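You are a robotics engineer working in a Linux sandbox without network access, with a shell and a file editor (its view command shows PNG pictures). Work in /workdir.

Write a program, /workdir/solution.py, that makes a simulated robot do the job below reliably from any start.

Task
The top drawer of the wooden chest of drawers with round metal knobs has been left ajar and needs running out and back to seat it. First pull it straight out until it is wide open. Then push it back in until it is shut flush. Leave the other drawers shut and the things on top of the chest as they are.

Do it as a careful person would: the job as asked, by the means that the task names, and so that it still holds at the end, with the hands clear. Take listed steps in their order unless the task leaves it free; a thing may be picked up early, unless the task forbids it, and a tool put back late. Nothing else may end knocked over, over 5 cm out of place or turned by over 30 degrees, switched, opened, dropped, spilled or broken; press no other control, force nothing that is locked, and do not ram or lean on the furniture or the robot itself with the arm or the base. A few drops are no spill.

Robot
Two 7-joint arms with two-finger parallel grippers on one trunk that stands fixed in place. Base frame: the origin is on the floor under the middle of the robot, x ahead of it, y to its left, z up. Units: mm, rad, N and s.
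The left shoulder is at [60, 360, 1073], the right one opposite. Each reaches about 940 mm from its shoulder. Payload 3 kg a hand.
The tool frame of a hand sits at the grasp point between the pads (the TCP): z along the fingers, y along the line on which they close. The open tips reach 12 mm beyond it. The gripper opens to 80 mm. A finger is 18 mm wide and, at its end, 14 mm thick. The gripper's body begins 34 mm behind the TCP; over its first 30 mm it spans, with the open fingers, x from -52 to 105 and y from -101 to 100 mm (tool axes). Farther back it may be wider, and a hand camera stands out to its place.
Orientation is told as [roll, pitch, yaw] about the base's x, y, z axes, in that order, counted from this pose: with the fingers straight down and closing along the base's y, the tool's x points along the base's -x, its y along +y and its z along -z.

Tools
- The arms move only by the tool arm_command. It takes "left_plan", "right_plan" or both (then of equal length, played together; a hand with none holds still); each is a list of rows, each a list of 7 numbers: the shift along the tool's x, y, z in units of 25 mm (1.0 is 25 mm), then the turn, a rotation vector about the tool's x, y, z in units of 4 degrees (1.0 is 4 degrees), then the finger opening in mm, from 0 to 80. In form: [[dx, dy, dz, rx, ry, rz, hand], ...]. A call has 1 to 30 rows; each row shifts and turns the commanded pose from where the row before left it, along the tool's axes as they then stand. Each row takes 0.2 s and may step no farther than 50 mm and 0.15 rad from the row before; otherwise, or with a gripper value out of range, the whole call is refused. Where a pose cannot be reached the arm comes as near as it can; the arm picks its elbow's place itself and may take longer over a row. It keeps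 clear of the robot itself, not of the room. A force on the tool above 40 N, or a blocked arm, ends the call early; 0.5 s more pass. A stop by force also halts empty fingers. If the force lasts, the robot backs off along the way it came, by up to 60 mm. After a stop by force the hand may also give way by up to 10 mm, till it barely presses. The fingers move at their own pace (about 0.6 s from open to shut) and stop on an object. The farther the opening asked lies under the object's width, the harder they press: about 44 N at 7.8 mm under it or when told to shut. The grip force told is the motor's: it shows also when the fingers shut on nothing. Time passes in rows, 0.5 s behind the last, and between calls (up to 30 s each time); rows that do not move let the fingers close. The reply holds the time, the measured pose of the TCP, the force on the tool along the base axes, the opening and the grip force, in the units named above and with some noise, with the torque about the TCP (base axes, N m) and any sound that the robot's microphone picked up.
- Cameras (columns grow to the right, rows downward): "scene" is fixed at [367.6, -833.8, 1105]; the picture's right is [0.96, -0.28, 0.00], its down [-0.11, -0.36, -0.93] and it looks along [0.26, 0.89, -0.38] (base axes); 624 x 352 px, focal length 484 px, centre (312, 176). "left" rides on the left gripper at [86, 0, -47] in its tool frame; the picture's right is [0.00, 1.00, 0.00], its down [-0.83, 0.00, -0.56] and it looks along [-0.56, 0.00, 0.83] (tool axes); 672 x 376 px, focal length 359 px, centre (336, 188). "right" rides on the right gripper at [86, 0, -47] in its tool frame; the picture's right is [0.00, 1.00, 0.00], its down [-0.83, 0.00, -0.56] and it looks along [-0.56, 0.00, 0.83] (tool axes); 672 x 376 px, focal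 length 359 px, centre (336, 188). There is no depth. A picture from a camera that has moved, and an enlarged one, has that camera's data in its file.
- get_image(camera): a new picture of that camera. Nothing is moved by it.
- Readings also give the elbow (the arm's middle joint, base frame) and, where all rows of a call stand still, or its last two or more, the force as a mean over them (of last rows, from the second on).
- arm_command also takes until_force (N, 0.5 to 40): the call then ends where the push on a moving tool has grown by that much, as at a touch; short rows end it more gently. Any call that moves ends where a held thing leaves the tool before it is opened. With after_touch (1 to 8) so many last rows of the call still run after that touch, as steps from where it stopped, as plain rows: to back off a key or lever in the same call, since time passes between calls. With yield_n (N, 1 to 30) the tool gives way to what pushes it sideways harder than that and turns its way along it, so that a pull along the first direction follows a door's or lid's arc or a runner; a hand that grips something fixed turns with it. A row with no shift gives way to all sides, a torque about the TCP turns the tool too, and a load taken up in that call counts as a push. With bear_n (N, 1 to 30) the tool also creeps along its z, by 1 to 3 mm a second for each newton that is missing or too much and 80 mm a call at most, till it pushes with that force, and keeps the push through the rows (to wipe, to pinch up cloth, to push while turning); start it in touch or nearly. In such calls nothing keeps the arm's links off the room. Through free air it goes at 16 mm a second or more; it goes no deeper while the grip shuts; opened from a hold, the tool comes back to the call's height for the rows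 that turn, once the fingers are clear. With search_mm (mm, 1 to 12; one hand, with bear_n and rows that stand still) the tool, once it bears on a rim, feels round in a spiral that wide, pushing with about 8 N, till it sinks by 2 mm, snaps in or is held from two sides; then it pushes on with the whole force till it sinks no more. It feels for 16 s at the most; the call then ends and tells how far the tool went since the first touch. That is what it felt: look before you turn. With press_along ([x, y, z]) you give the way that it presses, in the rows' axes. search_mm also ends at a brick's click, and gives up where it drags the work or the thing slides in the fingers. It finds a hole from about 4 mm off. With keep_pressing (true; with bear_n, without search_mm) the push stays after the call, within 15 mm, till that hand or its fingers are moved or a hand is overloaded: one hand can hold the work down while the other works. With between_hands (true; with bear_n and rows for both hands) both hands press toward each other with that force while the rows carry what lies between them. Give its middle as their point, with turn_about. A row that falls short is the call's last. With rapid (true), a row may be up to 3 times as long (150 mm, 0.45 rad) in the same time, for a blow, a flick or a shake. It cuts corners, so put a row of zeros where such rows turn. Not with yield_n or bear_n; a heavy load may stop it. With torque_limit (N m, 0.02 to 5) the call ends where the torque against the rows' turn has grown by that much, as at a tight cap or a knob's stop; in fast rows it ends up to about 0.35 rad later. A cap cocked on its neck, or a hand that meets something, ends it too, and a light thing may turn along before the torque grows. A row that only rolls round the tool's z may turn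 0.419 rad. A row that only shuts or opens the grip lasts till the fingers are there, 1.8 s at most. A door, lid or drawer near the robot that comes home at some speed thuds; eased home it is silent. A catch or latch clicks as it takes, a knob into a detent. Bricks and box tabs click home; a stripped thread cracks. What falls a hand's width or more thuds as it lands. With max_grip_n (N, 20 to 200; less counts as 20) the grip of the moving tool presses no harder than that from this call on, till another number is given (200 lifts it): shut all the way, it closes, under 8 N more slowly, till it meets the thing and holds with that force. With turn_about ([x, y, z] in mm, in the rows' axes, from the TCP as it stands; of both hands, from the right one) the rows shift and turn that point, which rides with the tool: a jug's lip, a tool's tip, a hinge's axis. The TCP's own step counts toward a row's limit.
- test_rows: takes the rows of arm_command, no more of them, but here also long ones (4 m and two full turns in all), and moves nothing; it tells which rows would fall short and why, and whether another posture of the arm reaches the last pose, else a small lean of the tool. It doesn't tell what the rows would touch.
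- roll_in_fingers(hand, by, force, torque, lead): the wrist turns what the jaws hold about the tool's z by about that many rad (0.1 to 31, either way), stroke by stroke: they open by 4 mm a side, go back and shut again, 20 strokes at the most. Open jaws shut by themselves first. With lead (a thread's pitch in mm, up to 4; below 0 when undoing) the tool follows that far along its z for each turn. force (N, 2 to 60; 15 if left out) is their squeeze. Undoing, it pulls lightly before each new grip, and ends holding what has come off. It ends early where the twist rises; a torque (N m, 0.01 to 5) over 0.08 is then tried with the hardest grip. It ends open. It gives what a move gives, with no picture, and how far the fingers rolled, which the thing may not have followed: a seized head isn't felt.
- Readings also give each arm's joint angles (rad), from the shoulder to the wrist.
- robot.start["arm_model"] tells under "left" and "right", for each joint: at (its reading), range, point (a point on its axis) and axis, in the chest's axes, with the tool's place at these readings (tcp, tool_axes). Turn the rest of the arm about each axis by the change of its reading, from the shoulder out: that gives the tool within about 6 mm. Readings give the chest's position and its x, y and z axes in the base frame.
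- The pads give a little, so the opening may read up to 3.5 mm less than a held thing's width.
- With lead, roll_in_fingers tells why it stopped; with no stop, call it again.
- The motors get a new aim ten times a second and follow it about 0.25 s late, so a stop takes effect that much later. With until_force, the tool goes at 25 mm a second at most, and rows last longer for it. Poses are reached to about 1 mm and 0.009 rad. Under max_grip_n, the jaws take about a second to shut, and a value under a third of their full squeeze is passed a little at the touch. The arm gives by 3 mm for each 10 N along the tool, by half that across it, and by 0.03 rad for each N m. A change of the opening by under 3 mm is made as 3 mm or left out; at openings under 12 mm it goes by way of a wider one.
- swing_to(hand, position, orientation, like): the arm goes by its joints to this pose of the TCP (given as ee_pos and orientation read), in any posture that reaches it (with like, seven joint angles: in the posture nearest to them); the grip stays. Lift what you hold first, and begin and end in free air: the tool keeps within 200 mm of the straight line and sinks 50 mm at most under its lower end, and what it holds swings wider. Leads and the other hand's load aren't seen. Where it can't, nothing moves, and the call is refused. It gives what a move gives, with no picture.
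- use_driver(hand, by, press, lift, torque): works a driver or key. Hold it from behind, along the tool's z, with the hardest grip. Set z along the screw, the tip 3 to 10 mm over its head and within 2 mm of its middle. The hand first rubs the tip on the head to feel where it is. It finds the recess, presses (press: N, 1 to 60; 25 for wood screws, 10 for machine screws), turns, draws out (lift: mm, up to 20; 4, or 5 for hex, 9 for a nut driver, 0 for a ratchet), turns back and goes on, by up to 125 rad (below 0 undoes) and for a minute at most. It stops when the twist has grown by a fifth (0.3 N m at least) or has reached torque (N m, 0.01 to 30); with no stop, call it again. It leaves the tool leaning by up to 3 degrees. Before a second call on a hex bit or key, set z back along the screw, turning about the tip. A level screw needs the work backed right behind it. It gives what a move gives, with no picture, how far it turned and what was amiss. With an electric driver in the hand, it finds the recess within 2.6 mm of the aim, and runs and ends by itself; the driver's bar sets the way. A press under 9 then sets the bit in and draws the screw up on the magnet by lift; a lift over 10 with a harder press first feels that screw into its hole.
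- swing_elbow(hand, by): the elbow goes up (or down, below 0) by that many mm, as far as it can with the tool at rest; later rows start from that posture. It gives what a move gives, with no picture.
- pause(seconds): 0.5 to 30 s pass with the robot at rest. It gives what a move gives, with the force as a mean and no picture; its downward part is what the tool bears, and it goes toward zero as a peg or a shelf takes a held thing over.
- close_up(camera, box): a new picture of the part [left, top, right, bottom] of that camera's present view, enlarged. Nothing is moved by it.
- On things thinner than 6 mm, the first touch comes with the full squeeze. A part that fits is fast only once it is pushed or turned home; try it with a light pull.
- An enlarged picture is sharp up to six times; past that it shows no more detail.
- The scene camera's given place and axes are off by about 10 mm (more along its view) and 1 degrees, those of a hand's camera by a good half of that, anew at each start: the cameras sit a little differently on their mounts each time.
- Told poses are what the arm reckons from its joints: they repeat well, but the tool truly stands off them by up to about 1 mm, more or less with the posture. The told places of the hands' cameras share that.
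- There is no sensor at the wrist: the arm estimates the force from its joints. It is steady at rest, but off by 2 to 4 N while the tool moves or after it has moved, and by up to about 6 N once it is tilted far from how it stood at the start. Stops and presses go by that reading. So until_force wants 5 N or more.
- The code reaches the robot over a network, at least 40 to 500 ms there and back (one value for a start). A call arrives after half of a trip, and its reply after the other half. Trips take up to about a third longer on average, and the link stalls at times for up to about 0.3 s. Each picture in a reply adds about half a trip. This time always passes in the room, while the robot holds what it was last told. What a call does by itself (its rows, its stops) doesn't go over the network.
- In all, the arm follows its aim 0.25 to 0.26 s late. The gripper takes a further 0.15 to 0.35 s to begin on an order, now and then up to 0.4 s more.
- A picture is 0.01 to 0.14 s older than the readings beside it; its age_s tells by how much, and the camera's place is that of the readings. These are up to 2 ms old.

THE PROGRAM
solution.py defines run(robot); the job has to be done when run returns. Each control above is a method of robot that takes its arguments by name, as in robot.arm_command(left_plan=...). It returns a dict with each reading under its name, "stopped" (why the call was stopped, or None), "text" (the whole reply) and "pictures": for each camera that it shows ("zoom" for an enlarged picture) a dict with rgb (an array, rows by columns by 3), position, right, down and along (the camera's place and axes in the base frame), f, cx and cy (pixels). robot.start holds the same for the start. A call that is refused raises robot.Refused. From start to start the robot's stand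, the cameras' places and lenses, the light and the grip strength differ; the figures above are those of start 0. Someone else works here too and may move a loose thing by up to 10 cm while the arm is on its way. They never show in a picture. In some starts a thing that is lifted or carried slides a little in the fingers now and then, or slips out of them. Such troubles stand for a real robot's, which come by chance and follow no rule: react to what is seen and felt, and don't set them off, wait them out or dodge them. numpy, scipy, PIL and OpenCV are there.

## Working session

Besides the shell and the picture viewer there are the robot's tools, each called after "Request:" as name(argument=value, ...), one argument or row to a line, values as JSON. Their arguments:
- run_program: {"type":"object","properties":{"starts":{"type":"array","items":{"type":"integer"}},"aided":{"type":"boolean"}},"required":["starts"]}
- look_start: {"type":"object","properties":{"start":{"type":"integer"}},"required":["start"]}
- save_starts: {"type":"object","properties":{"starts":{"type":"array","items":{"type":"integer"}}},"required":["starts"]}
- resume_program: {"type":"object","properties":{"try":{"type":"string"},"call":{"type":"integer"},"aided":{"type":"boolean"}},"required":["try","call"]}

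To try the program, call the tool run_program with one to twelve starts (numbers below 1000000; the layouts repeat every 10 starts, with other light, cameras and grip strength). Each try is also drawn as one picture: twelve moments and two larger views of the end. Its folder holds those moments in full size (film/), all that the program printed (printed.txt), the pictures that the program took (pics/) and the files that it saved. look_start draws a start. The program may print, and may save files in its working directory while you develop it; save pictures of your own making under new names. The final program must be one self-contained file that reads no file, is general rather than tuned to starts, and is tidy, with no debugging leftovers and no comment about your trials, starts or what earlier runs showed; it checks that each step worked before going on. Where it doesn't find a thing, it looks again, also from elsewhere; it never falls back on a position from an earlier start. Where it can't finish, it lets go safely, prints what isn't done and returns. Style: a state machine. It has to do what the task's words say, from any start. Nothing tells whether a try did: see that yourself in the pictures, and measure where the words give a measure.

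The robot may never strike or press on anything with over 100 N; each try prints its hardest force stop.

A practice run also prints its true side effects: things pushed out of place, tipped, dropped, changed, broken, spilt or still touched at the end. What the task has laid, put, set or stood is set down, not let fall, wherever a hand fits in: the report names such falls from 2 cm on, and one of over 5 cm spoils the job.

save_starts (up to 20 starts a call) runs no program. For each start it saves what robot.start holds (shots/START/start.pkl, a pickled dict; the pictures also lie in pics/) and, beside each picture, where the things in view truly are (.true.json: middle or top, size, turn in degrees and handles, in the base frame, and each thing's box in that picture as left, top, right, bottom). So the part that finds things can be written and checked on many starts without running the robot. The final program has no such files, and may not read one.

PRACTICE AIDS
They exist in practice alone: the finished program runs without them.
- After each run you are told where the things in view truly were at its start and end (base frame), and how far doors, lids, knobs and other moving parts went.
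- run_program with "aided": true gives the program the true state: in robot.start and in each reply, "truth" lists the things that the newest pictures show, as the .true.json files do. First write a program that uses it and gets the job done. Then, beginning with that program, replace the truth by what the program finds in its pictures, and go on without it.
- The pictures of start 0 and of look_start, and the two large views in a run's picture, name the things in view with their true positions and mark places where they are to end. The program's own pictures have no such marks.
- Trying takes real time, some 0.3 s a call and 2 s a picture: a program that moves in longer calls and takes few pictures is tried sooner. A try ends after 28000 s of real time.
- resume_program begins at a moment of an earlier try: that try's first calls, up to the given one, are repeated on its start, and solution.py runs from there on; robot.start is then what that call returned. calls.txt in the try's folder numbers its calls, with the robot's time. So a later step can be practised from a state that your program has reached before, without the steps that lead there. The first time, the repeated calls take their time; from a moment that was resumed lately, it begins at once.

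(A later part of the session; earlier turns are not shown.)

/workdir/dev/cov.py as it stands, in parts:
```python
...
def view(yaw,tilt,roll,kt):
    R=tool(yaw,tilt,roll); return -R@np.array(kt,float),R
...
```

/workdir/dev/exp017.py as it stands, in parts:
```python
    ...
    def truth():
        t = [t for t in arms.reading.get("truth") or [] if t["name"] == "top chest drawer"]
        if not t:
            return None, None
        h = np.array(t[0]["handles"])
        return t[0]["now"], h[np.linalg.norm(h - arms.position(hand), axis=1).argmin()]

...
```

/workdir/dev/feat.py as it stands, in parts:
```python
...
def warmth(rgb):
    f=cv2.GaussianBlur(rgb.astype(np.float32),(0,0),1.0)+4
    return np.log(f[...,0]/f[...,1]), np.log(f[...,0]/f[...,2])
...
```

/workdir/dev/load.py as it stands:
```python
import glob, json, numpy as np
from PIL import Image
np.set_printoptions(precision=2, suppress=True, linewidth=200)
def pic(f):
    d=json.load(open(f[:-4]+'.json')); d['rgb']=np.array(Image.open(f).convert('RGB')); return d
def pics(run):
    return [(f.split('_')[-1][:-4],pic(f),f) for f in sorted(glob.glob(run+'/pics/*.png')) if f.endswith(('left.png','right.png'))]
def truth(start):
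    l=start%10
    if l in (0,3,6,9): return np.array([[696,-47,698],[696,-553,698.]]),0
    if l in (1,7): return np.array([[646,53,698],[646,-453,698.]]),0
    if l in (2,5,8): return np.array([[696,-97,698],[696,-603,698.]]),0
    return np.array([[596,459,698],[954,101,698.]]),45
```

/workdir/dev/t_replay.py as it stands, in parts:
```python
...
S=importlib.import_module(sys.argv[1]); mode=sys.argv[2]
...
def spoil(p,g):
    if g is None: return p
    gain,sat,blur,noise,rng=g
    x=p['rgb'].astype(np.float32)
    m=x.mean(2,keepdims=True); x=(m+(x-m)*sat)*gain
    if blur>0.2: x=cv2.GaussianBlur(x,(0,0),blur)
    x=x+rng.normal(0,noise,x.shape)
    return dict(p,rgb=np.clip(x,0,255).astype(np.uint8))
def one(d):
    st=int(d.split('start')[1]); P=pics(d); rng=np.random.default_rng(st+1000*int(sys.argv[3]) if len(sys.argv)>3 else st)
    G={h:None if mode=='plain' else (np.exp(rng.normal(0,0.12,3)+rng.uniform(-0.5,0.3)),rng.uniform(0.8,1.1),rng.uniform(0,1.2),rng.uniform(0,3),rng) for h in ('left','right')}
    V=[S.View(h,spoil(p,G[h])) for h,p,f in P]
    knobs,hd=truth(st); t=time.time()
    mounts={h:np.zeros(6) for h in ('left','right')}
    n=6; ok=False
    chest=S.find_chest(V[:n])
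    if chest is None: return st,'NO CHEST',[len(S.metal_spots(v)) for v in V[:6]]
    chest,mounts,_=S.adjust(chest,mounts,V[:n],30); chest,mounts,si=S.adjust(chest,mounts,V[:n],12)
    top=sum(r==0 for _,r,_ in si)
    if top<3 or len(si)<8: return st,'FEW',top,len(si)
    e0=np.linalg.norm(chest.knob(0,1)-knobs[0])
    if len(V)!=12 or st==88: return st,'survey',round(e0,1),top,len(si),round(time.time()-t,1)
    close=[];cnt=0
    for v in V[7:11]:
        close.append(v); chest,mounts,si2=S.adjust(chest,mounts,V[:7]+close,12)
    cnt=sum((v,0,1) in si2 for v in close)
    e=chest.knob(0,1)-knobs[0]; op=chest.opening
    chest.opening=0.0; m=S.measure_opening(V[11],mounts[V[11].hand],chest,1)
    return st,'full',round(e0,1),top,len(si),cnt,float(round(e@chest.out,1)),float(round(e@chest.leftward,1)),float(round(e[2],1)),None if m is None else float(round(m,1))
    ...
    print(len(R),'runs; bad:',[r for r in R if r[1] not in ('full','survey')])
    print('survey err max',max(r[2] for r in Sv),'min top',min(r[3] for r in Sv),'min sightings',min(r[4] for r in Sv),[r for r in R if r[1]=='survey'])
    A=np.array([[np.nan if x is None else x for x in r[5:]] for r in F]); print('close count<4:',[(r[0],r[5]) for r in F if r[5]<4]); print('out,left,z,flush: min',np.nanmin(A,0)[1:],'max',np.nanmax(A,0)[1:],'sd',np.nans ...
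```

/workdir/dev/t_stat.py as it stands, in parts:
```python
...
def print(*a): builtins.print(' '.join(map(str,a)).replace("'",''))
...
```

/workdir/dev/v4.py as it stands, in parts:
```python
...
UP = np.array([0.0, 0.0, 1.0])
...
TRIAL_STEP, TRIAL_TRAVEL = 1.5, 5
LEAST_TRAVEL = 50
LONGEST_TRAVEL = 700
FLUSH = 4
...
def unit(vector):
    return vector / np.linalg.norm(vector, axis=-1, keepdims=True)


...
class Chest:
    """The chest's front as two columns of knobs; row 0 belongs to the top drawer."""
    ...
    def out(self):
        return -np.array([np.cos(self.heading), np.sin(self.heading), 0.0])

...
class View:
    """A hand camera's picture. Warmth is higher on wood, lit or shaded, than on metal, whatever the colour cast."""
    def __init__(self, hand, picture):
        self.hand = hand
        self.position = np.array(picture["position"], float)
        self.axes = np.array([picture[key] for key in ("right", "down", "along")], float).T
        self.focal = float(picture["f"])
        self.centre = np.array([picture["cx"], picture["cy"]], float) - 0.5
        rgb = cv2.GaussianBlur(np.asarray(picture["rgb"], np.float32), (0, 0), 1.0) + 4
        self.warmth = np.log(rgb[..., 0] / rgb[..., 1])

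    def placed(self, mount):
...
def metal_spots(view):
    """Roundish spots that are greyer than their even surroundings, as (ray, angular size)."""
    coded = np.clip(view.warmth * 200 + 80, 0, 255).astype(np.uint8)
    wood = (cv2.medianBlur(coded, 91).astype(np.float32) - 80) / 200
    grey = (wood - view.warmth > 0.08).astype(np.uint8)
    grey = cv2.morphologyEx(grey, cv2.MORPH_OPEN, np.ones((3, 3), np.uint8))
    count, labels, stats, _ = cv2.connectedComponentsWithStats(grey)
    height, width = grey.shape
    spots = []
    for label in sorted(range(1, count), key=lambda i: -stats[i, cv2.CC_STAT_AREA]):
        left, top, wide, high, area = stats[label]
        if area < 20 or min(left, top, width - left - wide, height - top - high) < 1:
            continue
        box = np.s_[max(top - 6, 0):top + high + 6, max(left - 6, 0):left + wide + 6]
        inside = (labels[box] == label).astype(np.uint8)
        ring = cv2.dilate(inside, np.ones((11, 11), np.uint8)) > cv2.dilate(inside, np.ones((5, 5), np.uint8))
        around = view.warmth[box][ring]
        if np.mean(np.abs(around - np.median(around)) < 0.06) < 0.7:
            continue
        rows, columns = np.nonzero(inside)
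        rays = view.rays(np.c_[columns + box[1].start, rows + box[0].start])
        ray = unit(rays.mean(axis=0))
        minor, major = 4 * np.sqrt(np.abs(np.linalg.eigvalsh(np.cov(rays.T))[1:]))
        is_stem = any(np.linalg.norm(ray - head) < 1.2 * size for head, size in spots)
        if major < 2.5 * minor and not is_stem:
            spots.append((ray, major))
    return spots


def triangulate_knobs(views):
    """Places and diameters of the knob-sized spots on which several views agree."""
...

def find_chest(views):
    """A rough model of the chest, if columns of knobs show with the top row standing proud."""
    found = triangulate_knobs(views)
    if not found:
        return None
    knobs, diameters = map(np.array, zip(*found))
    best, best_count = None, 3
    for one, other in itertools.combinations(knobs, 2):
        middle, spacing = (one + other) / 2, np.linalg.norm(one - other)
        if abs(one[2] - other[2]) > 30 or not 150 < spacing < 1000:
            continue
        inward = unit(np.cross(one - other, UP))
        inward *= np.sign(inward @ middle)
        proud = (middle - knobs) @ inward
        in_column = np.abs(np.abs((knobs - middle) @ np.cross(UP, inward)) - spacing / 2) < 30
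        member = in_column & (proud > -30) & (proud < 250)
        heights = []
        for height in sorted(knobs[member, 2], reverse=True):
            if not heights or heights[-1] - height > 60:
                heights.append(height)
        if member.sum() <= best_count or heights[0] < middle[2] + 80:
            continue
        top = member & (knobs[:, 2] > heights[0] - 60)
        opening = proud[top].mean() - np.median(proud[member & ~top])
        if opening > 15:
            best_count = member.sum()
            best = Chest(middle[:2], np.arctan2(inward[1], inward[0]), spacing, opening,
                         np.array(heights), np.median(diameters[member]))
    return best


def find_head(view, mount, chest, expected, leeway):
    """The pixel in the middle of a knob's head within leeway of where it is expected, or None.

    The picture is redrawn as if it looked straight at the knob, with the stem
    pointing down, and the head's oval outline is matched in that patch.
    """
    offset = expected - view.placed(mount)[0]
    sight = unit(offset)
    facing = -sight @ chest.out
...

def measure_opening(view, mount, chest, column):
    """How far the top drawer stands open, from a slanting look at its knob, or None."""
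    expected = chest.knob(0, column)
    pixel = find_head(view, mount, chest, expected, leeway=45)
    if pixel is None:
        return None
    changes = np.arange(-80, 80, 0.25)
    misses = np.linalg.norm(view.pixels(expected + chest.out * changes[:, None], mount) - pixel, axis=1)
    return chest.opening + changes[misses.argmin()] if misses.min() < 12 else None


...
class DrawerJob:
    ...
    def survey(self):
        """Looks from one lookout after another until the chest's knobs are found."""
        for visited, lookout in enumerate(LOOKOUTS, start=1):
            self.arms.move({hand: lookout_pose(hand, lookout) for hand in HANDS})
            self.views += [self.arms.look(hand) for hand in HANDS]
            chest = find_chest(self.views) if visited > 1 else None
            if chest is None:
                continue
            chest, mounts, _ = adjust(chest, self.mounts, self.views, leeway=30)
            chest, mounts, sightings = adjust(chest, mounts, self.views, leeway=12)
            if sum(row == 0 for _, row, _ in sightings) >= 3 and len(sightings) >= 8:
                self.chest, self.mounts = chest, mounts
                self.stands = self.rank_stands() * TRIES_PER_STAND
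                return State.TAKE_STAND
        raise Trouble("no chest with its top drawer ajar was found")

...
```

View /tmp/one.png

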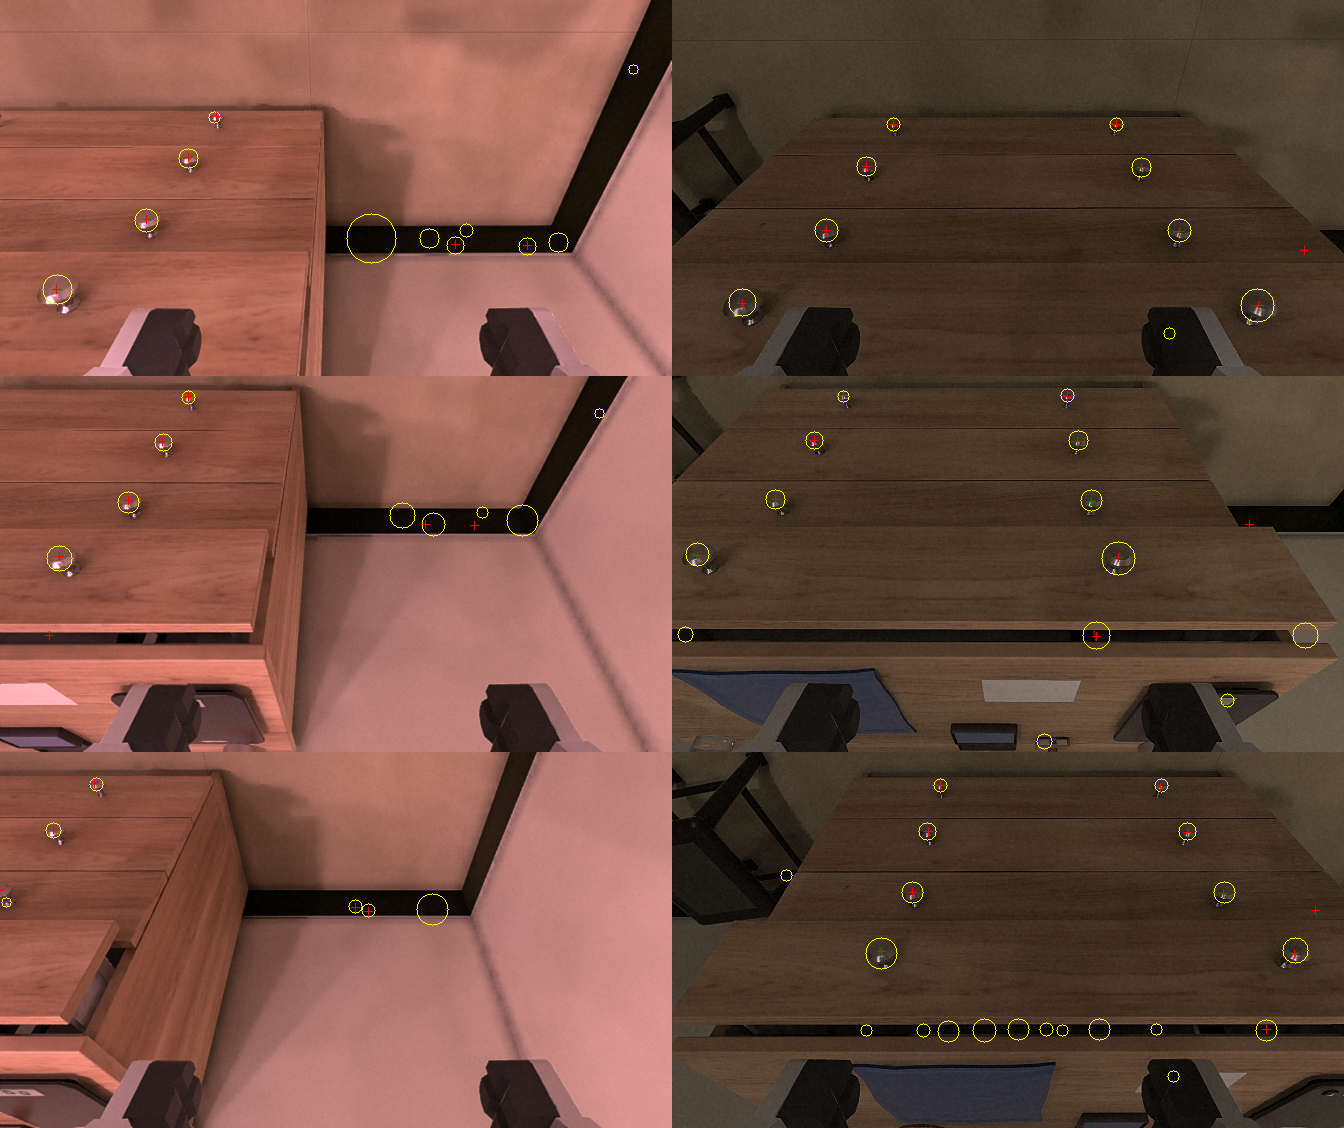

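```bash
cd /workdir; cat > dev/t_feat.py <<'EOF'
import sys; sys.path.insert(0,'dev')
mode=sys.argv[1]; seed=sys.argv[2]; sys.argv=['x','v4',mode,seed]
from t_replay import *
def feats(view,rgb):
    coded = np.clip(view.warmth * 200 + 80, 0, 255).astype(np.uint8)
    wood = (cv2.medianBlur(coded, 91).astype(np.float32) - 80) / 200
    light=cv2.GaussianBlur(rgb,(0,0),1.0)[...,1]; usual=cv2.medianBlur(light,91).astype(np.float32)+1
    grey = (wood - view.warmth > 0.08).astype(np.uint8)
    grey = cv2.morphologyEx(grey, cv2.MORPH_OPEN, np.ones((3, 3), np.uint8))
    count, labels, stats, _ = cv2.connectedComponentsWithStats(grey)
    height, width = grey.shape
    spots = []; out=[]
    for label in sorted(range(1, count), key=lambda i: -stats[i, cv2.CC_STAT_AREA]):
        left, top, wide, high, area = stats[label]
        if area < 20 or min(left, top, width - left - wide, height - top - high) < 1: continue
        box = np.s_[max(top - 6, 0):top + high + 6, max(left - 6, 0):left + wide + 6]
        inside = (labels[box] == label).astype(np.uint8)
        ring = cv2.dilate(inside, np.ones((11, 11), np.uint8)) > cv2.dilate(inside, np.ones((5, 5), np.uint8))
        around = view.warmth[box][ring]
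        if np.mean(np.abs(around - np.median(around)) < 0.06) < 0.7: continue
        rows, columns = np.nonzero(inside)
        rays = view.rays(np.c_[columns + box[1].start, rows + box[0].start])
        ray = S.unit(rays.mean(axis=0))
        minor, major = 4 * np.sqrt(np.abs(np.linalg.eigvalsh(np.cov(rays.T))[1:]))
        is_stem = any(np.linalg.norm(ray - head) < 1.2 * size for head, size in spots)
        if major < 2.5 * minor and not is_stem:
            spots.append((ray, major))
            u=np.median(usual[box])
            out.append((ray,light[box][inside>0].mean()/u,np.median(light[box][ring])/u,np.median(around)-np.median(wood[box])))
    return out
def job(d):
    st=int(d.split('start')[1]); P=pics(d)[:6]; rng=np.random.default_rng(st+1000*int(seed))
    G={h:None if mode=='plain' else (np.exp(rng.normal(0,0.12,3)+rng.uniform(-0.5,0.3)),rng.uniform(0.8,1.1),rng.uniform(0,1.2),rng.uniform(0,3),rng) for h in ('left','right')}
    knobs,hd=truth(st); inn=np.array([np.cos(np.radians(hd)),np.sin(np.radians(hd)),0])
    K=[k for k in knobs]+[k+inn*50-[0,0,dz] for k in knobs for dz in np.arange(120,640,10)]
    K=np.array(K); R=[]
    for h,p,f in P:
        q=spoil(p,G[h]); v=S.View(h,q)
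        for ray,a,b,c in feats(v,q['rgb']):
            o=K-v.position; m=np.linalg.norm(np.cross(o,ray),axis=1).min()
            R.append((m<28,a,b,c))
    return R
if __name__=='__main__':
    runs={}
    for d in sorted(glob.glob('runs/0[123]*_start*')):
        n=len(glob.glob(d+'/pics/*left.png')+glob.glob(d+'/pics/*right.png')); st=int(d.split('start')[1]); r=int(d[5:8])
        if r in (22,27,28,29,30) or r<13 or n<6: continue
        if st not in runs or n==12: runs[st]=d
    with Pool(2) as pool: R=np.array([x for r in pool.map(job,list(runs.values())) for x in r])
    for t in (1,0):
        A=R[R[:,0]==t][:,1:]; print('true' if t else 'false',len(A)); print(np.percentile(A,[0,0.5,2,10,25,50,75,90,100],axis=0).T)
EOF
export OMP_NUM_THREADS=1 OPENBLAS_NUM_THREADS=1; python3 dev/t_feat.py plain 0; python3 dev/t_feat.py spoil 2
```

```text
true 1650
[[ 0.81  0.86  0.98  1.08  1.12  1.16  1.2   1.24  1.48]
 [ 0.64  0.69  0.82  0.87  0.89  0.92  0.95  0.97  1.07]
 [-0.04 -0.03 -0.02 -0.01 -0.01 -0.    0.    0.02  0.04]]
false 631
[[ 0.02  0.03  0.06  0.09  0.13  0.27  0.85  1.03  2.82]
 [ 0.05  0.06  0.07  0.09  0.15  0.5   0.84  0.96  2.42]
 [-0.08 -0.08 -0.07 -0.05 -0.03 -0.01  0.    0.03  0.13]]
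true 1627
[[ 0.77  0.85  0.98  1.08  1.12  1.16  1.21  1.25  1.5 ]
 [ 0.64  0.69  0.82  0.86  0.89  0.92  0.95  0.97  1.11]
 [-0.06 -0.03 -0.02 -0.01 -0.01 -0.    0.    0.02  0.04]]
false 1231
[[ 0.03  0.05  0.07  0.11  0.19  0.28  0.55  1.    3.14]
 [ 0.05  0.07  0.09  0.12  0.28  0.54  0.77  0.92  3.09]
 [-0.1  -0.08 -0.08 -0.06 -0.03 -0.02 -0.    0.01  0.12]]
```

```bash
cd /workdir; cp dev/v4.py dev/v4_before.py; python3 - <<'EOF'
s=open('dev/v4.py').read()
def sub(a,b):
    global s
    assert s.count(a)==1,a
    s=s.replace(a,b)
sub('''        self.warmth = np.log(rgb[..., 0] / rgb[..., 1])
''','''        self.brightness = rgb[..., 1]
        self.warmth = np.log(rgb[..., 0] / rgb[..., 1])
''')
sub('''    """Roundish spots that are greyer than their even surroundings, as (ray, angular size)."""
''','''    """Roundish spots that are greyer than their even surroundings and not dark, as (ray, angular size)."""
''')
sub('''    grey = (wood - view.warmth > 0.08).astype(np.uint8)
''','''    usual_brightness = cv2.medianBlur(np.clip(view.brightness, 0, 255).astype(np.uint8), 91)
    grey = (wood - view.warmth > 0.08).astype(np.uint8)
''')
sub('''        if np.mean(np.abs(around - np.median(around)) < 0.06) < 0.7:
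            continue
''','''        is_even = np.mean(np.abs(around - np.median(around)) < 0.06) >= 0.7
        is_dark = view.brightness[box][inside > 0].mean() < 0.65 * np.median(usual_brightness[box])
        if is_dark or not is_even:
            continue
''')
a=s.index('def find_chest'); b=s.index('def find_head')
s=s[:a]+'''def find_chest(views):
    """A rough model of the chest, if two columns of like knobs show below a row that stands proud."""
    found = triangulate_knobs(views)
    if not found:
        return None
    knobs, diameters = map(np.array, zip(*found))
    best, best_count = None, 3
    for pair in map(list, itertools.combinations(range(len(knobs)), 2)):
        one, other = knobs[pair]
        middle, spacing = (one + other) / 2, np.linalg.norm(one - other)
        if abs(one[2] - other[2]) > 30 or not 150 < spacing < 1000:
            continue
        inward = unit(np.cross(one - other, UP))
        inward *= np.sign(inward @ middle)
        proud = (middle - knobs) @ inward
        in_column = np.abs(np.abs((knobs - middle) @ np.cross(UP, inward)) - spacing / 2) < 30
        alike = in_column & (np.abs(np.log(diameters / diameters[pair].mean())) < 0.35)
        ajar = alike & (proud > LEAST_AJAR) & (proud < 250) & (knobs[:, 2] > middle[2] + 80)
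        if not alike[pair].all() or not ajar.any():
            continue
        top = ajar & (knobs[:, 2] > knobs[ajar, 2].max() - 60)
        shut = alike & (np.abs(proud) < 30) & (knobs[:, 2] < knobs[top, 2].min() - 60)
        if (top | shut).sum() > best_count:
            best_count = (top | shut).sum()
            heights = [knobs[top, 2].mean()]
            for height in sorted(knobs[shut, 2], reverse=True):
                if heights[-1] - height > 60:
                    heights.append(height)
            best = Chest(middle[:2], np.arctan2(inward[1], inward[0]), spacing, proud[top].mean(),
                         np.array(heights), np.median(diameters[top | shut]))
    return best


'''+s[b:]
sub('''LEAST_TRAVEL = 50
''','''LEAST_AJAR = 15
LEAST_TRAVEL = 50
''')
sub('''            if sum(row == 0 for _, row, _ in sightings) >= 3 and len(sightings) >= 8:
''','''            if is_confirmed(chest, sightings):
''')
sub('''def measure_opening(''','''def is_confirmed(chest, sightings):
    """Whether the top row and both columns were each seen often enough, and the top drawer is ajar."""
    in_top_row = sum(row == 0 for _, row, _ in sightings)
    per_column = [sum(column == side for _, _, column in sightings) for side in (1, -1)]
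    return in_top_row >= 3 and min(per_column) >= 4 and chest.opening > LEAST_AJAR


def measure_opening(''')
open('dev/v4.py','w').write(s)
t=open('dev/t_replay.py').read()
t=t.replace("if top<3 or len(si)<8: return st,'FEW',top,len(si)","col=min(sum(c==k for _,_,c in si) for k in (1,-1))\n    if not S.is_confirmed(chest,si): return st,'FEW',top,col,len(si),chest.opening").replace("round(e0,1),top,len(si)","round(e0,1),top,col").replace("min sightings","min per column")
open('dev/t_replay.py','w').write(t)
EOF
export OMP_NUM_THREADS=1 OPENBLAS_NUM_THREADS=1; awk 'length>120' dev/v4.py; time python3 dev/t_replay.py v4 plain; for s in 0 2 3 4; do python3 dev/t_replay.py v4 spoil $s; done
```

```text
53 runs; bad: []
survey err max 8.7 min top 4 min per column 7 [(41, 'survey', np.float64(5.9), 6, 9, 0.6), (50, 'survey', np.float64(3.3), 7, 11, 0.8), (51, 'survey', np.float64(5.2), 6, 10, 0.8), (52, 'survey', np.float64(3.0), 7, 11, 0.8), (53, 'survey', np.float64(1.5), 4, 10, 0.7), (55, 'survey', np.float64(3.5), 8, 12, 1.0), (58, 'survey', np.float64(4.3), 6, 11, 0.8), (59, 'survey', np.float64(3.1), 5, 11, 0.8), (21, 'survey', np.float64(3.1), 4, 8, 0.6), (68, 'survey', np.float64(6.1), 5, 11, 0.8), (71, 'survey', np.float64(3.5), 6, 9, 0.7), (88, 'survey', np.float64(0.9), 7, 12, 0.8), (90, 'survey', np.float64(1.8), 5, 12, 0.8)]
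close count<4: []
out,left,z,flush: min [-0.5 -2.1 -0.7 -2.5] max [3.6 2.1 1.4 2.5] sd [0.99 1.04 0.53 1.08] none [42]
53 runs; bad: []
survey err max 8.9 min top 4 min per column 7 [(41, 'survey', np.float64(5.4), 6, 9, 0.7), (50, 'survey', np.float64(3.3), 7, 10, 0.8), (51, 'survey', np.float64(4.4), 6, 10, 0.8), (52, 'survey', np.float64(3.4), 7, 11, 0.8), (53, 'survey', np.float64(0.5), 4, 8, 0.7), (55, 'survey', np.float64(3.1), 8, 12, 0.9), (58, 'survey', np.float64(3.9), 6, 8, 0.8), (59, 'survey', np.float64(3.0), 6, 13, 0.8), (21, 'survey', np.float64(3.5), 4, 8, 0.6), (68, 'survey', np.float64(7.1), 5, 11, 0.8), (71, 'survey', np.float64(3.2), 6, 9, 0.7), (88, 'survey', np.float64(0.7), 7, 12, 0.9), (90, 'survey', np.float64(2.7), 5, 12, 0.8)]
close count<4: []
out,left,z,flush: min [-0.4 -2.1 -0.8 -3. ] max [3.4 2.1 1.9 2.5] sd [0.99 1.07 0.52 1.27] none [42]
53 runs; bad: []
survey err max 9.4 min top 4 min per column 7 [(41, 'survey', np.float64(5.4), 6, 9, 0.6), (50, 'survey', np.float64(3.2), 7, 10, 0.9), (51, 'survey', np.float64(4.9), 6, 10, 0.8), (52, 'survey', np.float64(3.7), 7, 10, 0.8), (53, 'survey', np.float64(3.2), 4, 10, 0.8), (55, 'survey', np.float64(4.2), 8, 10, 0.9), (58, 'survey', np.float64(3.1), 6, 11, 0.8), (59, 'survey', np.float64(3.0), 6, 13, 0.8), (21, 'survey', np.float64(3.8), 4, 8, 0.6), (68, 'survey', np.float64(6.4), 5, 11, 0.8), (71, 'survey', np.float64(4.5), 6, 9, 0.7), (88, 'survey', np.float64(2.1), 7, 11, 0.8), (90, 'survey', np.float64(2.1), 5, 12, 0.8)]
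close count<4: []
out,left,z,flush: min [-1.1 -2.1 -0.9 -1.5] max [3.3 2.1 1.7 2.2] sd [0.97 1.   0.57 1.02] none [42]
53 runs; bad: []
survey err max 8.9 min top 4 min per column 8 [(41, 'survey', np.float64(5.2), 6, 9, 0.6), (50, 'survey', np.float64(3.5), 7, 10, 0.8), (51, 'survey', np.float64(5.2), 6, 10, 0.8), (52, 'survey', np.float64(3.0), 7, 11, 0.8), (53, 'survey', np.float64(0.6), 4, 8, 0.7), (55, 'survey', np.float64(2.8), 8, 10, 0.9), (58, 'survey', np.float64(3.5), 6, 8, 0.6), (59, 'survey', np.float64(3.7), 6, 13, 0.8), (21, 'survey', np.float64(4.0), 4, 8, 0.6), (68, 'survey', np.float64(6.4), 5, 11, 0.8), (71, 'survey', np.float64(3.9), 6, 8, 0.7), (88, 'survey', np.float64(0.8), 7, 11, 0.8), (90, 'survey', np.float64(2.3), 5, 12, 0.8)]
close count<4: []
out,left,z,flush: min [-0.2 -2.  -1.1 -3. ] max [3.3 2.3 1.4 2.5] sd [0.98 1.03 0.57 0.95] none [42]
53 runs; bad: []
survey err max 8.8 min top 4 min per column 7 [(41, 'survey', np.float64(5.8), 6, 9, 0.6), (50, 'survey', np.float64(3.3), 7, 10, 0.8), (51, 'survey', np.float64(4.1), 6, 9, 0.7), (52, 'survey', np.float64(3.0), 7, 11, 0.8), (53, 'survey', np.float64(1.5), 4, 11, 0.7), (55, 'survey', np.float64(3.8), 8, 11, 0.9), (58, 'survey', np.float64(4.0), 6, 8, 0.6), (59, 'survey', np.float64(2.0), 5, 12, 0.8), (21, 'survey', np.float64(4.7), 4, 8, 0.6), (68, 'survey', np.float64(5.3), 5, 11, 0.9), (71, 'survey', np.float64(4.2), 6, 8, 0.8), (88, 'survey', np.float64(0.7), 7, 12, 0.9), (90, 'survey', np.float64(1.2), 5, 10, 0.8)]
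close count<4: []
out,left,z,flush: min [-0.4 -2.  -0.7 -2.5] max [3.4 2.3 1.6 2.5] sd [1.01 1.06 0.59 1.15] none [42]
real	1m9.773s
user	2m11.545s
sys	0m0.834s
```

```bash
cd /workdir; export OMP_NUM_THREADS=1 OPENBLAS_NUM_THREADS=1; for s in 1 5 6 7 8 9; do python3 dev/t_replay.py v4 spoil $s | cut -c1-150; done; cp dev/v4.py solution.py; md5sum solution.py
```

```text
53 runs; bad: []
survey err max 8.9 min top 4 min per column 7 [(41, 'survey', np.float64(5.7), 6, 9, 0.6), (50, 'survey', np.float64(2.8), 7, 11, 0.8), (51, 'survey',
close count<4: []
out,left,z,flush: min [-0.8 -1.9 -1.1 -2.5] max [3.3 2.3 1.6 2.5] sd [1.04 1.04 0.62 1.24] none [42]
53 runs; bad: []
survey err max 10.6 min top 4 min per column 7 [(41, 'survey', np.float64(4.9), 6, 9, 0.6), (50, 'survey', np.float64(2.4), 7, 10, 0.8), (51, 'survey'
close count<4: []
out,left,z,flush: min [-0.7 -1.9 -1.  -2.5] max [3.4 2.2 1.6 2.5] sd [0.96 1.03 0.55 1.23] none [42]
53 runs; bad: []
survey err max 8.2 min top 4 min per column 7 [(41, 'survey', np.float64(5.9), 6, 9, 0.6), (50, 'survey', np.float64(3.0), 7, 10, 0.8), (51, 'survey',
close count<4: []
out,left,z,flush: min [-0.6 -2.1 -1.2 -2.8] max [3.2 2.2 1.5 3.8] sd [0.99 1.04 0.55 1.35] none [42]
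53 runs; bad: []
survey err max 8.9 min top 4 min per column 7 [(41, 'survey', np.float64(5.5), 6, 9, 0.6), (50, 'survey', np.float64(4.0), 7, 8, 0.8), (51, 'survey', 
close count<4: []
out,left,z,flush: min [-0.6 -2.1 -1.2 -2.5] max [3.4 2.  1.5 2.5] sd [0.99 1.03 0.57 1.15] none [42]
53 runs; bad: []
survey err max 8.4 min top 4 min per column 8 [(41, 'survey', np.float64(6.1), 6, 9, 0.7), (50, 'survey', np.float64(2.8), 7, 10, 1.0), (51, 'survey',
close count<4: []
out,left,z,flush: min [-0.3 -1.9 -1.2 -1.5] max [3.3 2.3 2.3 1.5] sd [0.89 1.07 0.62 1.01] none [42]
53 runs; bad: []
survey err max 8.5 min top 4 min per column 7 [(41, 'survey', np.float64(5.3), 6, 9, 0.7), (50, 'survey', np.float64(3.8), 7, 9, 0.9), (51, 'survey', 
close count<4: []
out,left,z,flush: min [-0.6 -2.2 -0.9 -2.5] max [3.2 2.2 1.4 2.5] sd [0.94 1.05 0.5  1.14] none [42]
05763bc1cde0b2a96a35e1cd1b088622  solution.py
```

Request:
run_program(
  starts=[88],
)

```text
start 88: the program ran to its end; ended at 136 s after 80 calls; force stops 0; side effects: none; picture: runs/033_start88/film.png
truly, at the start (base frame, mm): top chest drawer middle [867.0, -350.0, 679.0], slid to 50.0 (shut 0.0, open 343.0); index card middle [858.0, -200.0, 800.0], turned -90.0 degrees; microfibre cloth middle [915.0, -517.0, 803.0], its own corners [[782.0, -390.0, 803.0], [787.0, -640.0, 803.0], [1039.0, -638.0, 803.0], [1035.0, -389.0, 804.0]], 100% lying open
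truly, at the end (base frame, mm): top chest drawer middle [917.0, -350.0, 679.0], slid to 0.0 (shut 0.0, open 343.0); kitchen scale tare button middle [842.0, -25.0, 819.0], slid to -0.0 (shut 0.0, open 2.0); index card middle [858.0, -200.0, 800.0], turned -90.0 degrees; kitchen scale middle [928.0, 30.0, 809.0], turned -90.0 degrees; tape measure middle [977.0, -100.0, 686.0], turned 20.0 degrees
truly, parts that move: top chest drawer slides from 0 (shut) to 343 (open) mm: 50 at the start, 0 to 343 on the way, 0 at the end; kitchen scale tare button slides from 0 (shut) to 2 (open) mm: -0 at the start, -0 to -0 on the way, -0 at the end; second chest drawer slides from 0 (shut) to 343 (open) mm: 0 at the start, 0 to 0 on the way, 0 at the end; dial turns from 0 (shut) to 355 (open) degrees: 0 at the start, 0 to 0 on the way, 0 at the end
The top drawer was pulled out to its end stop, about 344 mm.
It is shut, +0.5 mm from the plane of the other drawers as measured.
```

Request:
run_program(
  starts=[120,121,122,123,124,125,126,127,128,129,134,137],
)

```text
start 120: the program ran to its end; ended at 133 s after 76 calls; force stops 0; side effects: none; picture: runs/034_start120/film.png
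truly, at the start (base frame, mm): top chest drawer middle [867.0, -300.0, 679.0], slid to 50.0 (shut 0.0, open 343.0); kitchen scale middle [928.0, 80.0, 809.0], turned -90.0 degrees; index card middle [858.0, -150.0, 800.0], turned -90.0 degrees; microfibre cloth middle [915.0, -467.0, 803.0], its own corners [[782.0, -340.0, 803.0], [787.0, -590.0, 803.0], [1039.0, -588.0, 803.0], [1035.0, -339.0, 804.0]], 100% lying open
truly, at the end (base frame, mm): top chest drawer middle [917.0, -300.0, 679.0], slid to -0.0 (shut 0.0, open 343.0); kitchen scale tare button middle [842.0, 25.0, 819.0], slid to -0.0 (shut 0.0, open 2.0); index card middle [858.0, -150.0, 800.0], turned -90.0 degrees; kitchen scale middle [928.0, 80.0, 809.0], turned -90.0 degrees; tape measure middle [977.0, -50.0, 686.0], turned 20.0 degrees
truly, parts that move: top chest drawer slides from 0 (shut) to 343 (open) mm: 50 at the start, 0 to 343 on the way, -0 at the end; kitchen scale tare button slides from 0 (shut) to 2 (open) mm: -0 at the start, -0 to -0 on the way, -0 at the end; second chest drawer slides from 0 (shut) to 343 (open) mm: 0 at the start, 0 to 0 on the way, 0 at the end; dial turns from 0 (shut) to 355 (open) degrees: 0 at the start, 0 to 0 on the way, 0 at the end
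The top drawer was pulled out to its end stop, about 343 mm.
It is shut, +1.7 mm from the plane of the other drawers as measured.

start 121: the program ran to its end; ended at 133 s after 76 calls; force stops 0; side effects: none; picture: runs/034_start121/film.png
truly, at the start (base frame, mm): top chest drawer middle [817.0, -200.0, 679.0], slid to 50.0 (shut 0.0, open 343.0); index card middle [808.0, -50.0, 800.0], turned -90.0 degrees; microfibre cloth middle [865.0, -367.0, 803.0], its own corners [[732.0, -240.0, 803.0], [737.0, -490.0, 803.0], [989.0, -488.0, 803.0], [985.0, -239.0, 804.0]], 100% lying open; kitchen scale middle [878.0, 180.0, 809.0], turned -90.0 degrees; ink pad middle [1018.0, -120.0, 808.0], turned -90.0 degrees; tape measure middle [877.0, 50.0, 686.0], turned 20.0 degrees
truly, at the end (base frame, mm): top chest drawer middle [867.0, -200.0, 679.0], slid to 0.0 (shut 0.0, open 343.0); index card middle [808.0, -50.0, 800.0], turned -90.0 degrees; kitchen scale middle [878.0, 180.0, 809.0], turned -90.0 degrees; tumbler middle [838.0, -600.0, 846.0], turned 0.0 degrees; ink pad middle [1018.0, -120.0, 808.0], turned -90.0 degrees; microfibre cloth middle [865.0, -367.0, 803.0], its own corners [[732.0, -240.0, 803.0], [737.0, -490.0, 803.0], [989.0, -488.0, 803.0], [985.0, -239.0, 804.0]], 100% lying open
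truly, parts that move: top chest drawer slides from 0 (shut) to 343 (open) mm: 50 at the start, -0 to 343 on the way, 0 at the end; kitchen scale tare button slides from 0 (shut) to 2 (open) mm: -0 at the start, -0 to -0 on the way, -0 at the end; second chest drawer slides from 0 (shut) to 343 (open) mm: 0 at the start, 0 to 0 on the way, 0 at the end
The top drawer was pulled out to its end stop, about 344 mm.
It is shut, -0.5 mm from the plane of the other drawers as measured.

start 122: the program ran to its end; ended at 178 s after 106 calls; force stops 1, the hardest at 40 N; side effects: none; picture: runs/034_start122/film.png
truly, at the start (base frame, mm): top chest drawer middle [867.0, -350.0, 679.0], slid to 50.0 (shut 0.0, open 343.0); index card middle [858.0, -200.0, 800.0], turned -90.0 degrees; kitchen scale middle [928.0, 30.0, 809.0], turned -90.0 degrees; microfibre cloth middle [915.0, -517.0, 803.0], its own corners [[782.0, -390.0, 803.0], [787.0, -640.0, 803.0], [1039.0, -638.0, 803.0], [1035.0, -389.0, 804.0]], 100% lying open
truly, at the end (base frame, mm): top chest drawer middle [917.0, -350.0, 679.0], slid to 0.0 (shut 0.0, open 343.0); kitchen scale tare button middle [842.0, -25.0, 819.0], slid to -0.0 (shut 0.0, open 2.0); index card middle [858.0, -200.0, 800.0], turned -90.0 degrees; kitchen scale middle [928.0, 30.0, 809.0], turned -90.0 degrees; tape measure middle [977.0, -100.0, 686.0], turned 20.0 degrees
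truly, parts that move: top chest drawer slides from 0 (shut) to 343 (open) mm: 50 at the start, 0 to 343 on the way, 0 at the end; kitchen scale tare button slides from 0 (shut) to 2 (open) mm: -0 at the start, -0 to -0 on the way, -0 at the end; second chest drawer slides from 0 (shut) to 343 (open) mm: 0 at the start, 0 to 0 on the way, 0 at the end; dial turns from 0 (shut) to 355 (open) degrees: 0 at the start, 0 to 0 on the way, 0 at the end
The top drawer was pulled out to its end stop, about 345 mm.
It is shut, +0.4 mm from the plane of the other drawers as measured.

start 123: the program ran to its end; ended at 146 s after 85 calls; force stops 0; side effects: none; picture: runs/034_start123/film.png
truly, at the start (base frame, mm): top chest drawer middle [867.0, -300.0, 679.0], slid to 50.0 (shut 0.0, open 343.0); kitchen scale tare button middle [842.0, 25.0, 819.0], slid to -0.0 (shut 0.0, open 2.0); index card middle [858.0, -150.0, 800.0], turned -90.0 degrees; microfibre cloth middle [915.0, -467.0, 803.0], its own corners [[782.0, -340.0, 803.0], [787.0, -590.0, 803.0], [1039.0, -588.0, 803.0], [1035.0, -339.0, 804.0]], 100% lying open; kitchen scale middle [928.0, 80.0, 809.0], turned -90.0 degrees
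truly, at the end (base frame, mm): top chest drawer middle [917.0, -300.0, 679.0], slid to 0.0 (shut 0.0, open 343.0); kitchen scale tare button middle [842.0, 25.0, 819.0], slid to -0.0 (shut 0.0, open 2.0); index card middle [858.0, -150.0, 800.0], turned -90.0 degrees; kitchen scale middle [928.0, 80.0, 809.0], turned -90.0 degrees; tape measure middle [977.0, -50.0, 686.0], turned 20.0 degrees
truly, parts that move: top chest drawer slides from 0 (shut) to 343 (open) mm: 50 at the start, 0 to 343 on the way, 0 at the end; kitchen scale tare button slides from 0 (shut) to 2 (open) mm: -0 at the start, -0 to -0 on the way, -0 at the end; second chest drawer slides from 0 (shut) to 343 (open) mm: 0 at the start, 0 to 0 on the way, 0 at the end
The top drawer was pulled out to its end stop, about 343 mm.
It is shut, +0.3 mm from the plane of the other drawers as measured.

start 124: the program ran to its end; ended at 153 s after 87 calls; force stops 0; side effects: none; picture: runs/034_start124/film.png
truly, at the start (base frame, mm): top chest drawer middle [896.0, 401.0, 679.0], slid to 50.0 (shut 0.0, open 343.0); kitchen scale middle [670.0, 713.0, 809.0], turned -45.0 degrees; index card middle [784.0, 500.0, 800.0], turned -45.0 degrees; tape measure middle [762.0, 620.0, 686.0], turned 65.0 degrees
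truly, at the end (base frame, mm): top chest drawer middle [931.0, 436.0, 679.0], slid to 0.0 (shut 0.0, open 343.0); index card middle [784.0, 500.0, 800.0], turned -45.0 degrees; kitchen scale middle [670.0, 713.0, 809.0], turned -45.0 degrees; ink pad middle [981.0, 599.0, 808.0], turned -45.0 degrees
truly, parts that move: top chest drawer slides from 0 (shut) to 343 (open) mm: 50 at the start, 0 to 343 on the way, 0 at the end; kitchen scale tare button slides from 0 (shut) to 2 (open) mm: -0 at the start, -0 to -0 on the way, -0 at the end; second chest drawer slides from 0 (shut) to 343 (open) mm: 0 at the start, 0 to 0 on the way, 0 at the end; dial turns from 0 (shut) to 355 (open) degrees: 0 at the start, 0 to 0 on the way, 0 at the end
The top drawer was pulled out to its end stop, about 344 mm.
It is shut, -1.5 mm from the plane of the other drawers as measured.

start 125: the program ran to its end; ended at 152 s after 80 calls; force stops 0; side effects: none; picture: runs/034_start125/film.png
truly, at the start (base frame, mm): top chest drawer middle [867.0, -350.0, 679.0], slid to 50.0 (shut 0.0, open 343.0); index card middle [858.0, -200.0, 800.0], turned -90.0 degrees; microfibre cloth middle [915.0, -517.0, 803.0], its own corners [[782.0, -390.0, 803.0], [787.0, -640.0, 803.0], [1039.0, -638.0, 803.0], [1035.0, -389.0, 804.0]], 100% lying open; kitchen scale middle [928.0, 30.0, 809.0], turned -90.0 degrees
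truly, at the end (base frame, mm): top chest drawer middle [917.0, -350.0, 679.0], slid to 0.0 (shut 0.0, open 343.0); kitchen scale tare button middle [842.0, -25.0, 819.0], slid to -0.0 (shut 0.0, open 2.0); index card middle [858.0, -200.0, 800.0], turned -90.0 degrees; kitchen scale middle [928.0, 30.0, 809.0], turned -90.0 degrees; tape measure middle [977.0, -100.0, 686.0], turned 20.0 degrees
truly, parts that move: top chest drawer slides from 0 (shut) to 343 (open) mm: 50 at the start, 0 to 343 on the way, 0 at the end; kitchen scale tare button slides from 0 (shut) to 2 (open) mm: -0 at the start, -0 to -0 on the way, -0 at the end; second chest drawer slides from 0 (shut) to 343 (open) mm: 0 at the start, 0 to 0 on the way, 0 at the end; dial turns from 0 (shut) to 355 (open) degrees: 0 at the start, 0 to 0 on the way, 0 at the end
The top drawer was pulled out to its end stop, about 343 mm.
It is shut, -1.1 mm from the plane of the other drawers as measured.

start 126: the program ran to its end; ended at 150 s after 81 calls; force stops 0; side effects: none; picture: runs/034_start126/film.png
truly, at the start (base frame, mm): top chest drawer middle [867.0, -300.0, 679.0], slid to 50.0 (shut 0.0, open 343.0); kitchen scale middle [928.0, 80.0, 809.0], turned -90.0 degrees
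truly, at the end (base frame, mm): top chest drawer middle [917.0, -300.0, 679.0], slid to 0.0 (shut 0.0, open 343.0); kitchen scale tare button middle [842.0, 25.0, 819.0], slid to -0.0 (shut 0.0, open 2.0); index card middle [858.0, -150.0, 800.0], turned -90.0 degrees; kitchen scale middle [928.0, 80.0, 809.0], turned -90.0 degrees; tape measure middle [977.0, -50.0, 686.0], turned 20.0 degrees
truly, parts that move: top chest drawer slides from 0 (shut) to 343 (open) mm: 50 at the start, -0 to 343 on the way, 0 at the end; kitchen scale tare button slides from 0 (shut) to 2 (open) mm: -0 at the start, -0 to -0 on the way, -0 at the end; second chest drawer slides from 0 (shut) to 343 (open) mm: 0 at the start, 0 to 0 on the way, 0 at the end; dial turns from 0 (shut) to 355 (open) degrees: 0 at the start, 0 to 0 on the way, 0 at the end
The top drawer was pulled out to its end stop, about 343 mm.
It is shut, -0.1 mm from the plane of the other drawers as measured.

start 127: the program ran to its end; ended at 129 s after 76 calls; force stops 0; side effects: none; picture: runs/034_start127/film.png
truly, at the start (base frame, mm): top chest drawer middle [817.0, -200.0, 679.0], slid to 50.0 (shut 0.0, open 343.0); kitchen scale middle [878.0, 180.0, 809.0], turned -90.0 degrees; index card middle [808.0, -50.0, 800.0], turned -90.0 degrees; microfibre cloth middle [865.0, -367.0, 803.0], its own corners [[732.0, -240.0, 803.0], [737.0, -490.0, 803.0], [989.0, -488.0, 803.0], [985.0, -239.0, 804.0]], 100% lying open; tape measure middle [877.0, 50.0, 686.0], turned 20.0 degrees
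truly, at the end (base frame, mm): top chest drawer middle [867.0, -200.0, 679.0], slid to -0.0 (shut 0.0, open 343.0); kitchen scale tare button middle [792.0, 125.0, 819.0], slid to -0.0 (shut 0.0, open 2.0); index card middle [808.0, -50.0, 800.0], turned -90.0 degrees; kitchen scale middle [878.0, 180.0, 809.0], turned -90.0 degrees; tumbler middle [838.0, -600.0, 846.0], turned 0.0 degrees; ink pad middle [1018.0, -120.0, 808.0], turned -90.0 degrees; microfibre cloth middle [865.0, -367.0, 803.0], its own corners [[732.0, -240.0, 803.0], [737.0, -490.0, 803.0], [989.0, -488.0, 803.0], [985.0, -239.0, 804.0]], 100% lying open
truly, parts that move: top chest drawer slides from 0 (shut) to 343 (open) mm: 50 at the start, 0 to 343 on the way, -0 at the end; kitchen scale tare button slides from 0 (shut) to 2 (open) mm: -0 at the start, -0 to -0 on the way, -0 at the end; second chest drawer slides from 0 (shut) to 343 (open) mm: 0 at the start, 0 to 0 on the way, 0 at the end; dial turns from 0 (shut) to 355 (open) degrees: 0 at the start, 0 to 0 on the way, 0 at the end
The top drawer was pulled out to its end stop, about 344 mm.
It is shut, +0.1 mm from the plane of the other drawers as measured.

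start 128: the program ran to its end; ended at 167 s after 102 calls; force stops 0; side effects: none; picture: runs/034_start128/film.png
truly, at the start (base frame, mm): top chest drawer middle [867.0, -350.0, 679.0], slid to 50.0 (shut 0.0, open 343.0); kitchen scale middle [928.0, 30.0, 809.0], turned -90.0 degrees; index card middle [858.0, -200.0, 800.0], turned -90.0 degrees; microfibre cloth middle [915.0, -517.0, 803.0], its own corners [[782.0, -390.0, 803.0], [787.0, -640.0, 803.0], [1039.0, -638.0, 803.0], [1035.0, -389.0, 804.0]], 100% lying open
truly, at the end (base frame, mm): top chest drawer middle [917.0, -350.0, 679.0], slid to 0.0 (shut 0.0, open 343.0); kitchen scale tare button middle [842.0, -25.0, 819.0], slid to -0.0 (shut 0.0, open 2.0); index card middle [858.0, -200.0, 800.0], turned -90.0 degrees; kitchen scale middle [928.0, 30.0, 809.0], turned -90.0 degrees; tape measure middle [977.0, -100.0, 686.0], turned 20.0 degrees
truly, parts that move: top chest drawer slides from 0 (shut) to 343 (open) mm: 50 at the start, 0 to 343 on the way, 0 at the end; kitchen scale tare button slides from 0 (shut) to 2 (open) mm: -0 at the start, -0 to -0 on the way, -0 at the end; second chest drawer slides from 0 (shut) to 343 (open) mm: 0 at the start, 0 to 0 on the way, 0 at the end
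The top drawer was pulled out to its end stop, about 343 mm.
It is shut, -0.8 mm from the plane of the other drawers as measured.

start 129: the program ran to its end; ended at 135 s after 76 calls; force stops 0; side effects: none; picture: runs/034_start129/film.png
truly, at the start (base frame, mm): top chest drawer middle [867.0, -300.0, 679.0], slid to 50.0 (shut 0.0, open 343.0); kitchen scale middle [928.0, 80.0, 809.0], turned -90.0 degrees; index card middle [858.0, -150.0, 800.0], turned -90.0 degrees; tape measure middle [927.0, -50.0, 686.0], turned 20.0 degrees; tumbler middle [888.0, -700.0, 846.0], turned 0.0 degrees
truly, at the end (base frame, mm): top chest drawer middle [917.0, -300.0, 679.0], slid to 0.0 (shut 0.0, open 343.0); kitchen scale tare button middle [842.0, 25.0, 819.0], slid to -0.0 (shut 0.0, open 2.0); index card middle [858.0, -150.0, 800.0], turned -90.0 degrees; kitchen scale middle [928.0, 80.0, 809.0], turned -90.0 degrees; tape measure middle [977.0, -50.0, 686.0], turned 20.0 degrees
truly, parts that move: top chest drawer slides from 0 (shut) to 343 (open) mm: 50 at the start, 0 to 343 on the way, 0 at the end; kitchen scale tare button slides from 0 (shut) to 2 (open) mm: -0 at the start, -0 to -0 on the way, -0 at the end; second chest drawer slides from 0 (shut) to 343 (open) mm: 0 at the start, 0 to 0 on the way, 0 at the end
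The top drawer was pulled out to its end stop, about 343 mm.
It is shut, -0.2 mm from the plane of the other drawers as measured.

start 134: the program ran to its end; ended at 141 s after 88 calls; force stops 0; side effects: none; picture: runs/034_start134/film.png
truly, at the start (base frame, mm): top chest drawer middle [896.0, 401.0, 679.0], slid to 50.0 (shut 0.0, open 343.0); kitchen scale middle [670.0, 713.0, 809.0], turned -45.0 degrees; index card middle [783.0, 501.0, 800.0], turned -45.0 degrees; tape measure middle [762.0, 620.0, 686.0], turned 65.0 degrees
truly, at the end (base frame, mm): top chest drawer middle [931.0, 436.0, 679.0], slid to 0.0 (shut 0.0, open 343.0); index card middle [783.0, 501.0, 800.0], turned -45.0 degrees; kitchen scale middle [670.0, 713.0, 809.0], turned -45.0 degrees; ink pad middle [981.0, 599.0, 808.0], turned -45.0 degrees
truly, parts that move: top chest drawer slides from 0 (shut) to 343 (open) mm: 50 at the start, -0 to 343 on the way, 0 at the end; kitchen scale tare button slides from 0 (shut) to 2 (open) mm: -0 at the start, -0 to -0 on the way, -0 at the end; second chest drawer slides from 0 (shut) to 343 (open) mm: 0 at the start, 0 to 0 on the way, 0 at the end; dial turns from 0 (shut) to 355 (open) degrees: 0 at the start, 0 to 0 on the way, 0 at the end
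The top drawer was pulled out to its end stop, about 342 mm.
It is shut, -2.1 mm from the plane of the other drawers as measured.

start 137: the program ran to its end; ended at 164 s after 103 calls; force stops 0; side effects: none; picture: runs/034_start137/film.png
truly, at the start (base frame, mm): top chest drawer middle [817.0, -200.0, 679.0], slid to 50.0 (shut 0.0, open 343.0); index card middle [808.0, -50.0, 800.0], turned -90.0 degrees; microfibre cloth middle [865.0, -367.0, 803.0], its own corners [[732.0, -240.0, 803.0], [737.0, -490.0, 803.0], [989.0, -488.0, 803.0], [985.0, -239.0, 804.0]], 100% lying open; kitchen scale middle [878.0, 180.0, 809.0], turned -90.0 degrees; ink pad middle [1018.0, -120.0, 808.0], turned -90.0 degrees; tape measure middle [877.0, 50.0, 686.0], turned 20.0 degrees; tumbler middle [838.0, -600.0, 846.0], turned 0.0 degrees; second chest drawer middle [866.0, -200.0, 514.0], slid to 0.0 (shut 0.0, open 343.0); rubber stamp middle [1038.0, 0.0, 839.0], turned -90.0 degrees
truly, at the end (base frame, mm): top chest drawer middle [867.0, -200.0, 679.0], slid to 0.0 (shut 0.0, open 343.0); index card middle [808.0, -50.0, 800.0], turned -90.0 degrees; kitchen scale middle [878.0, 180.0, 809.0], turned -90.0 degrees; tumbler middle [838.0, -600.0, 846.0], turned 0.0 degrees; ink pad middle [1018.0, -120.0, 808.0], turned -90.0 degrees; microfibre cloth middle [865.0, -367.0, 803.0], its own corners [[732.0, -240.0, 803.0], [737.0, -490.0, 803.0], [989.0, -488.0, 803.0], [985.0, -239.0, 804.0]], 100% lying open
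truly, parts that move: top chest drawer slides from 0 (shut) to 343 (open) mm: 50 at the start, 0 to 343 on the way, 0 at the end; second chest drawer slides from 0 (shut) to 343 (open) mm: 0 at the start, 0 to 0 on the way, 0 at the end; kitchen scale tare button slides from 0 (shut) to 2 (open) mm: -0 at the start, -0 to -0 on the way, -0 at the end; dial turns from 0 (shut) to 355 (open) degrees: 0 at the start, 0 to 0 on the way, 0 at the end
The top drawer was pulled out to its end stop, about 343 mm.
It is shut, -0.1 mm from the plane of the other drawers as measured.
```

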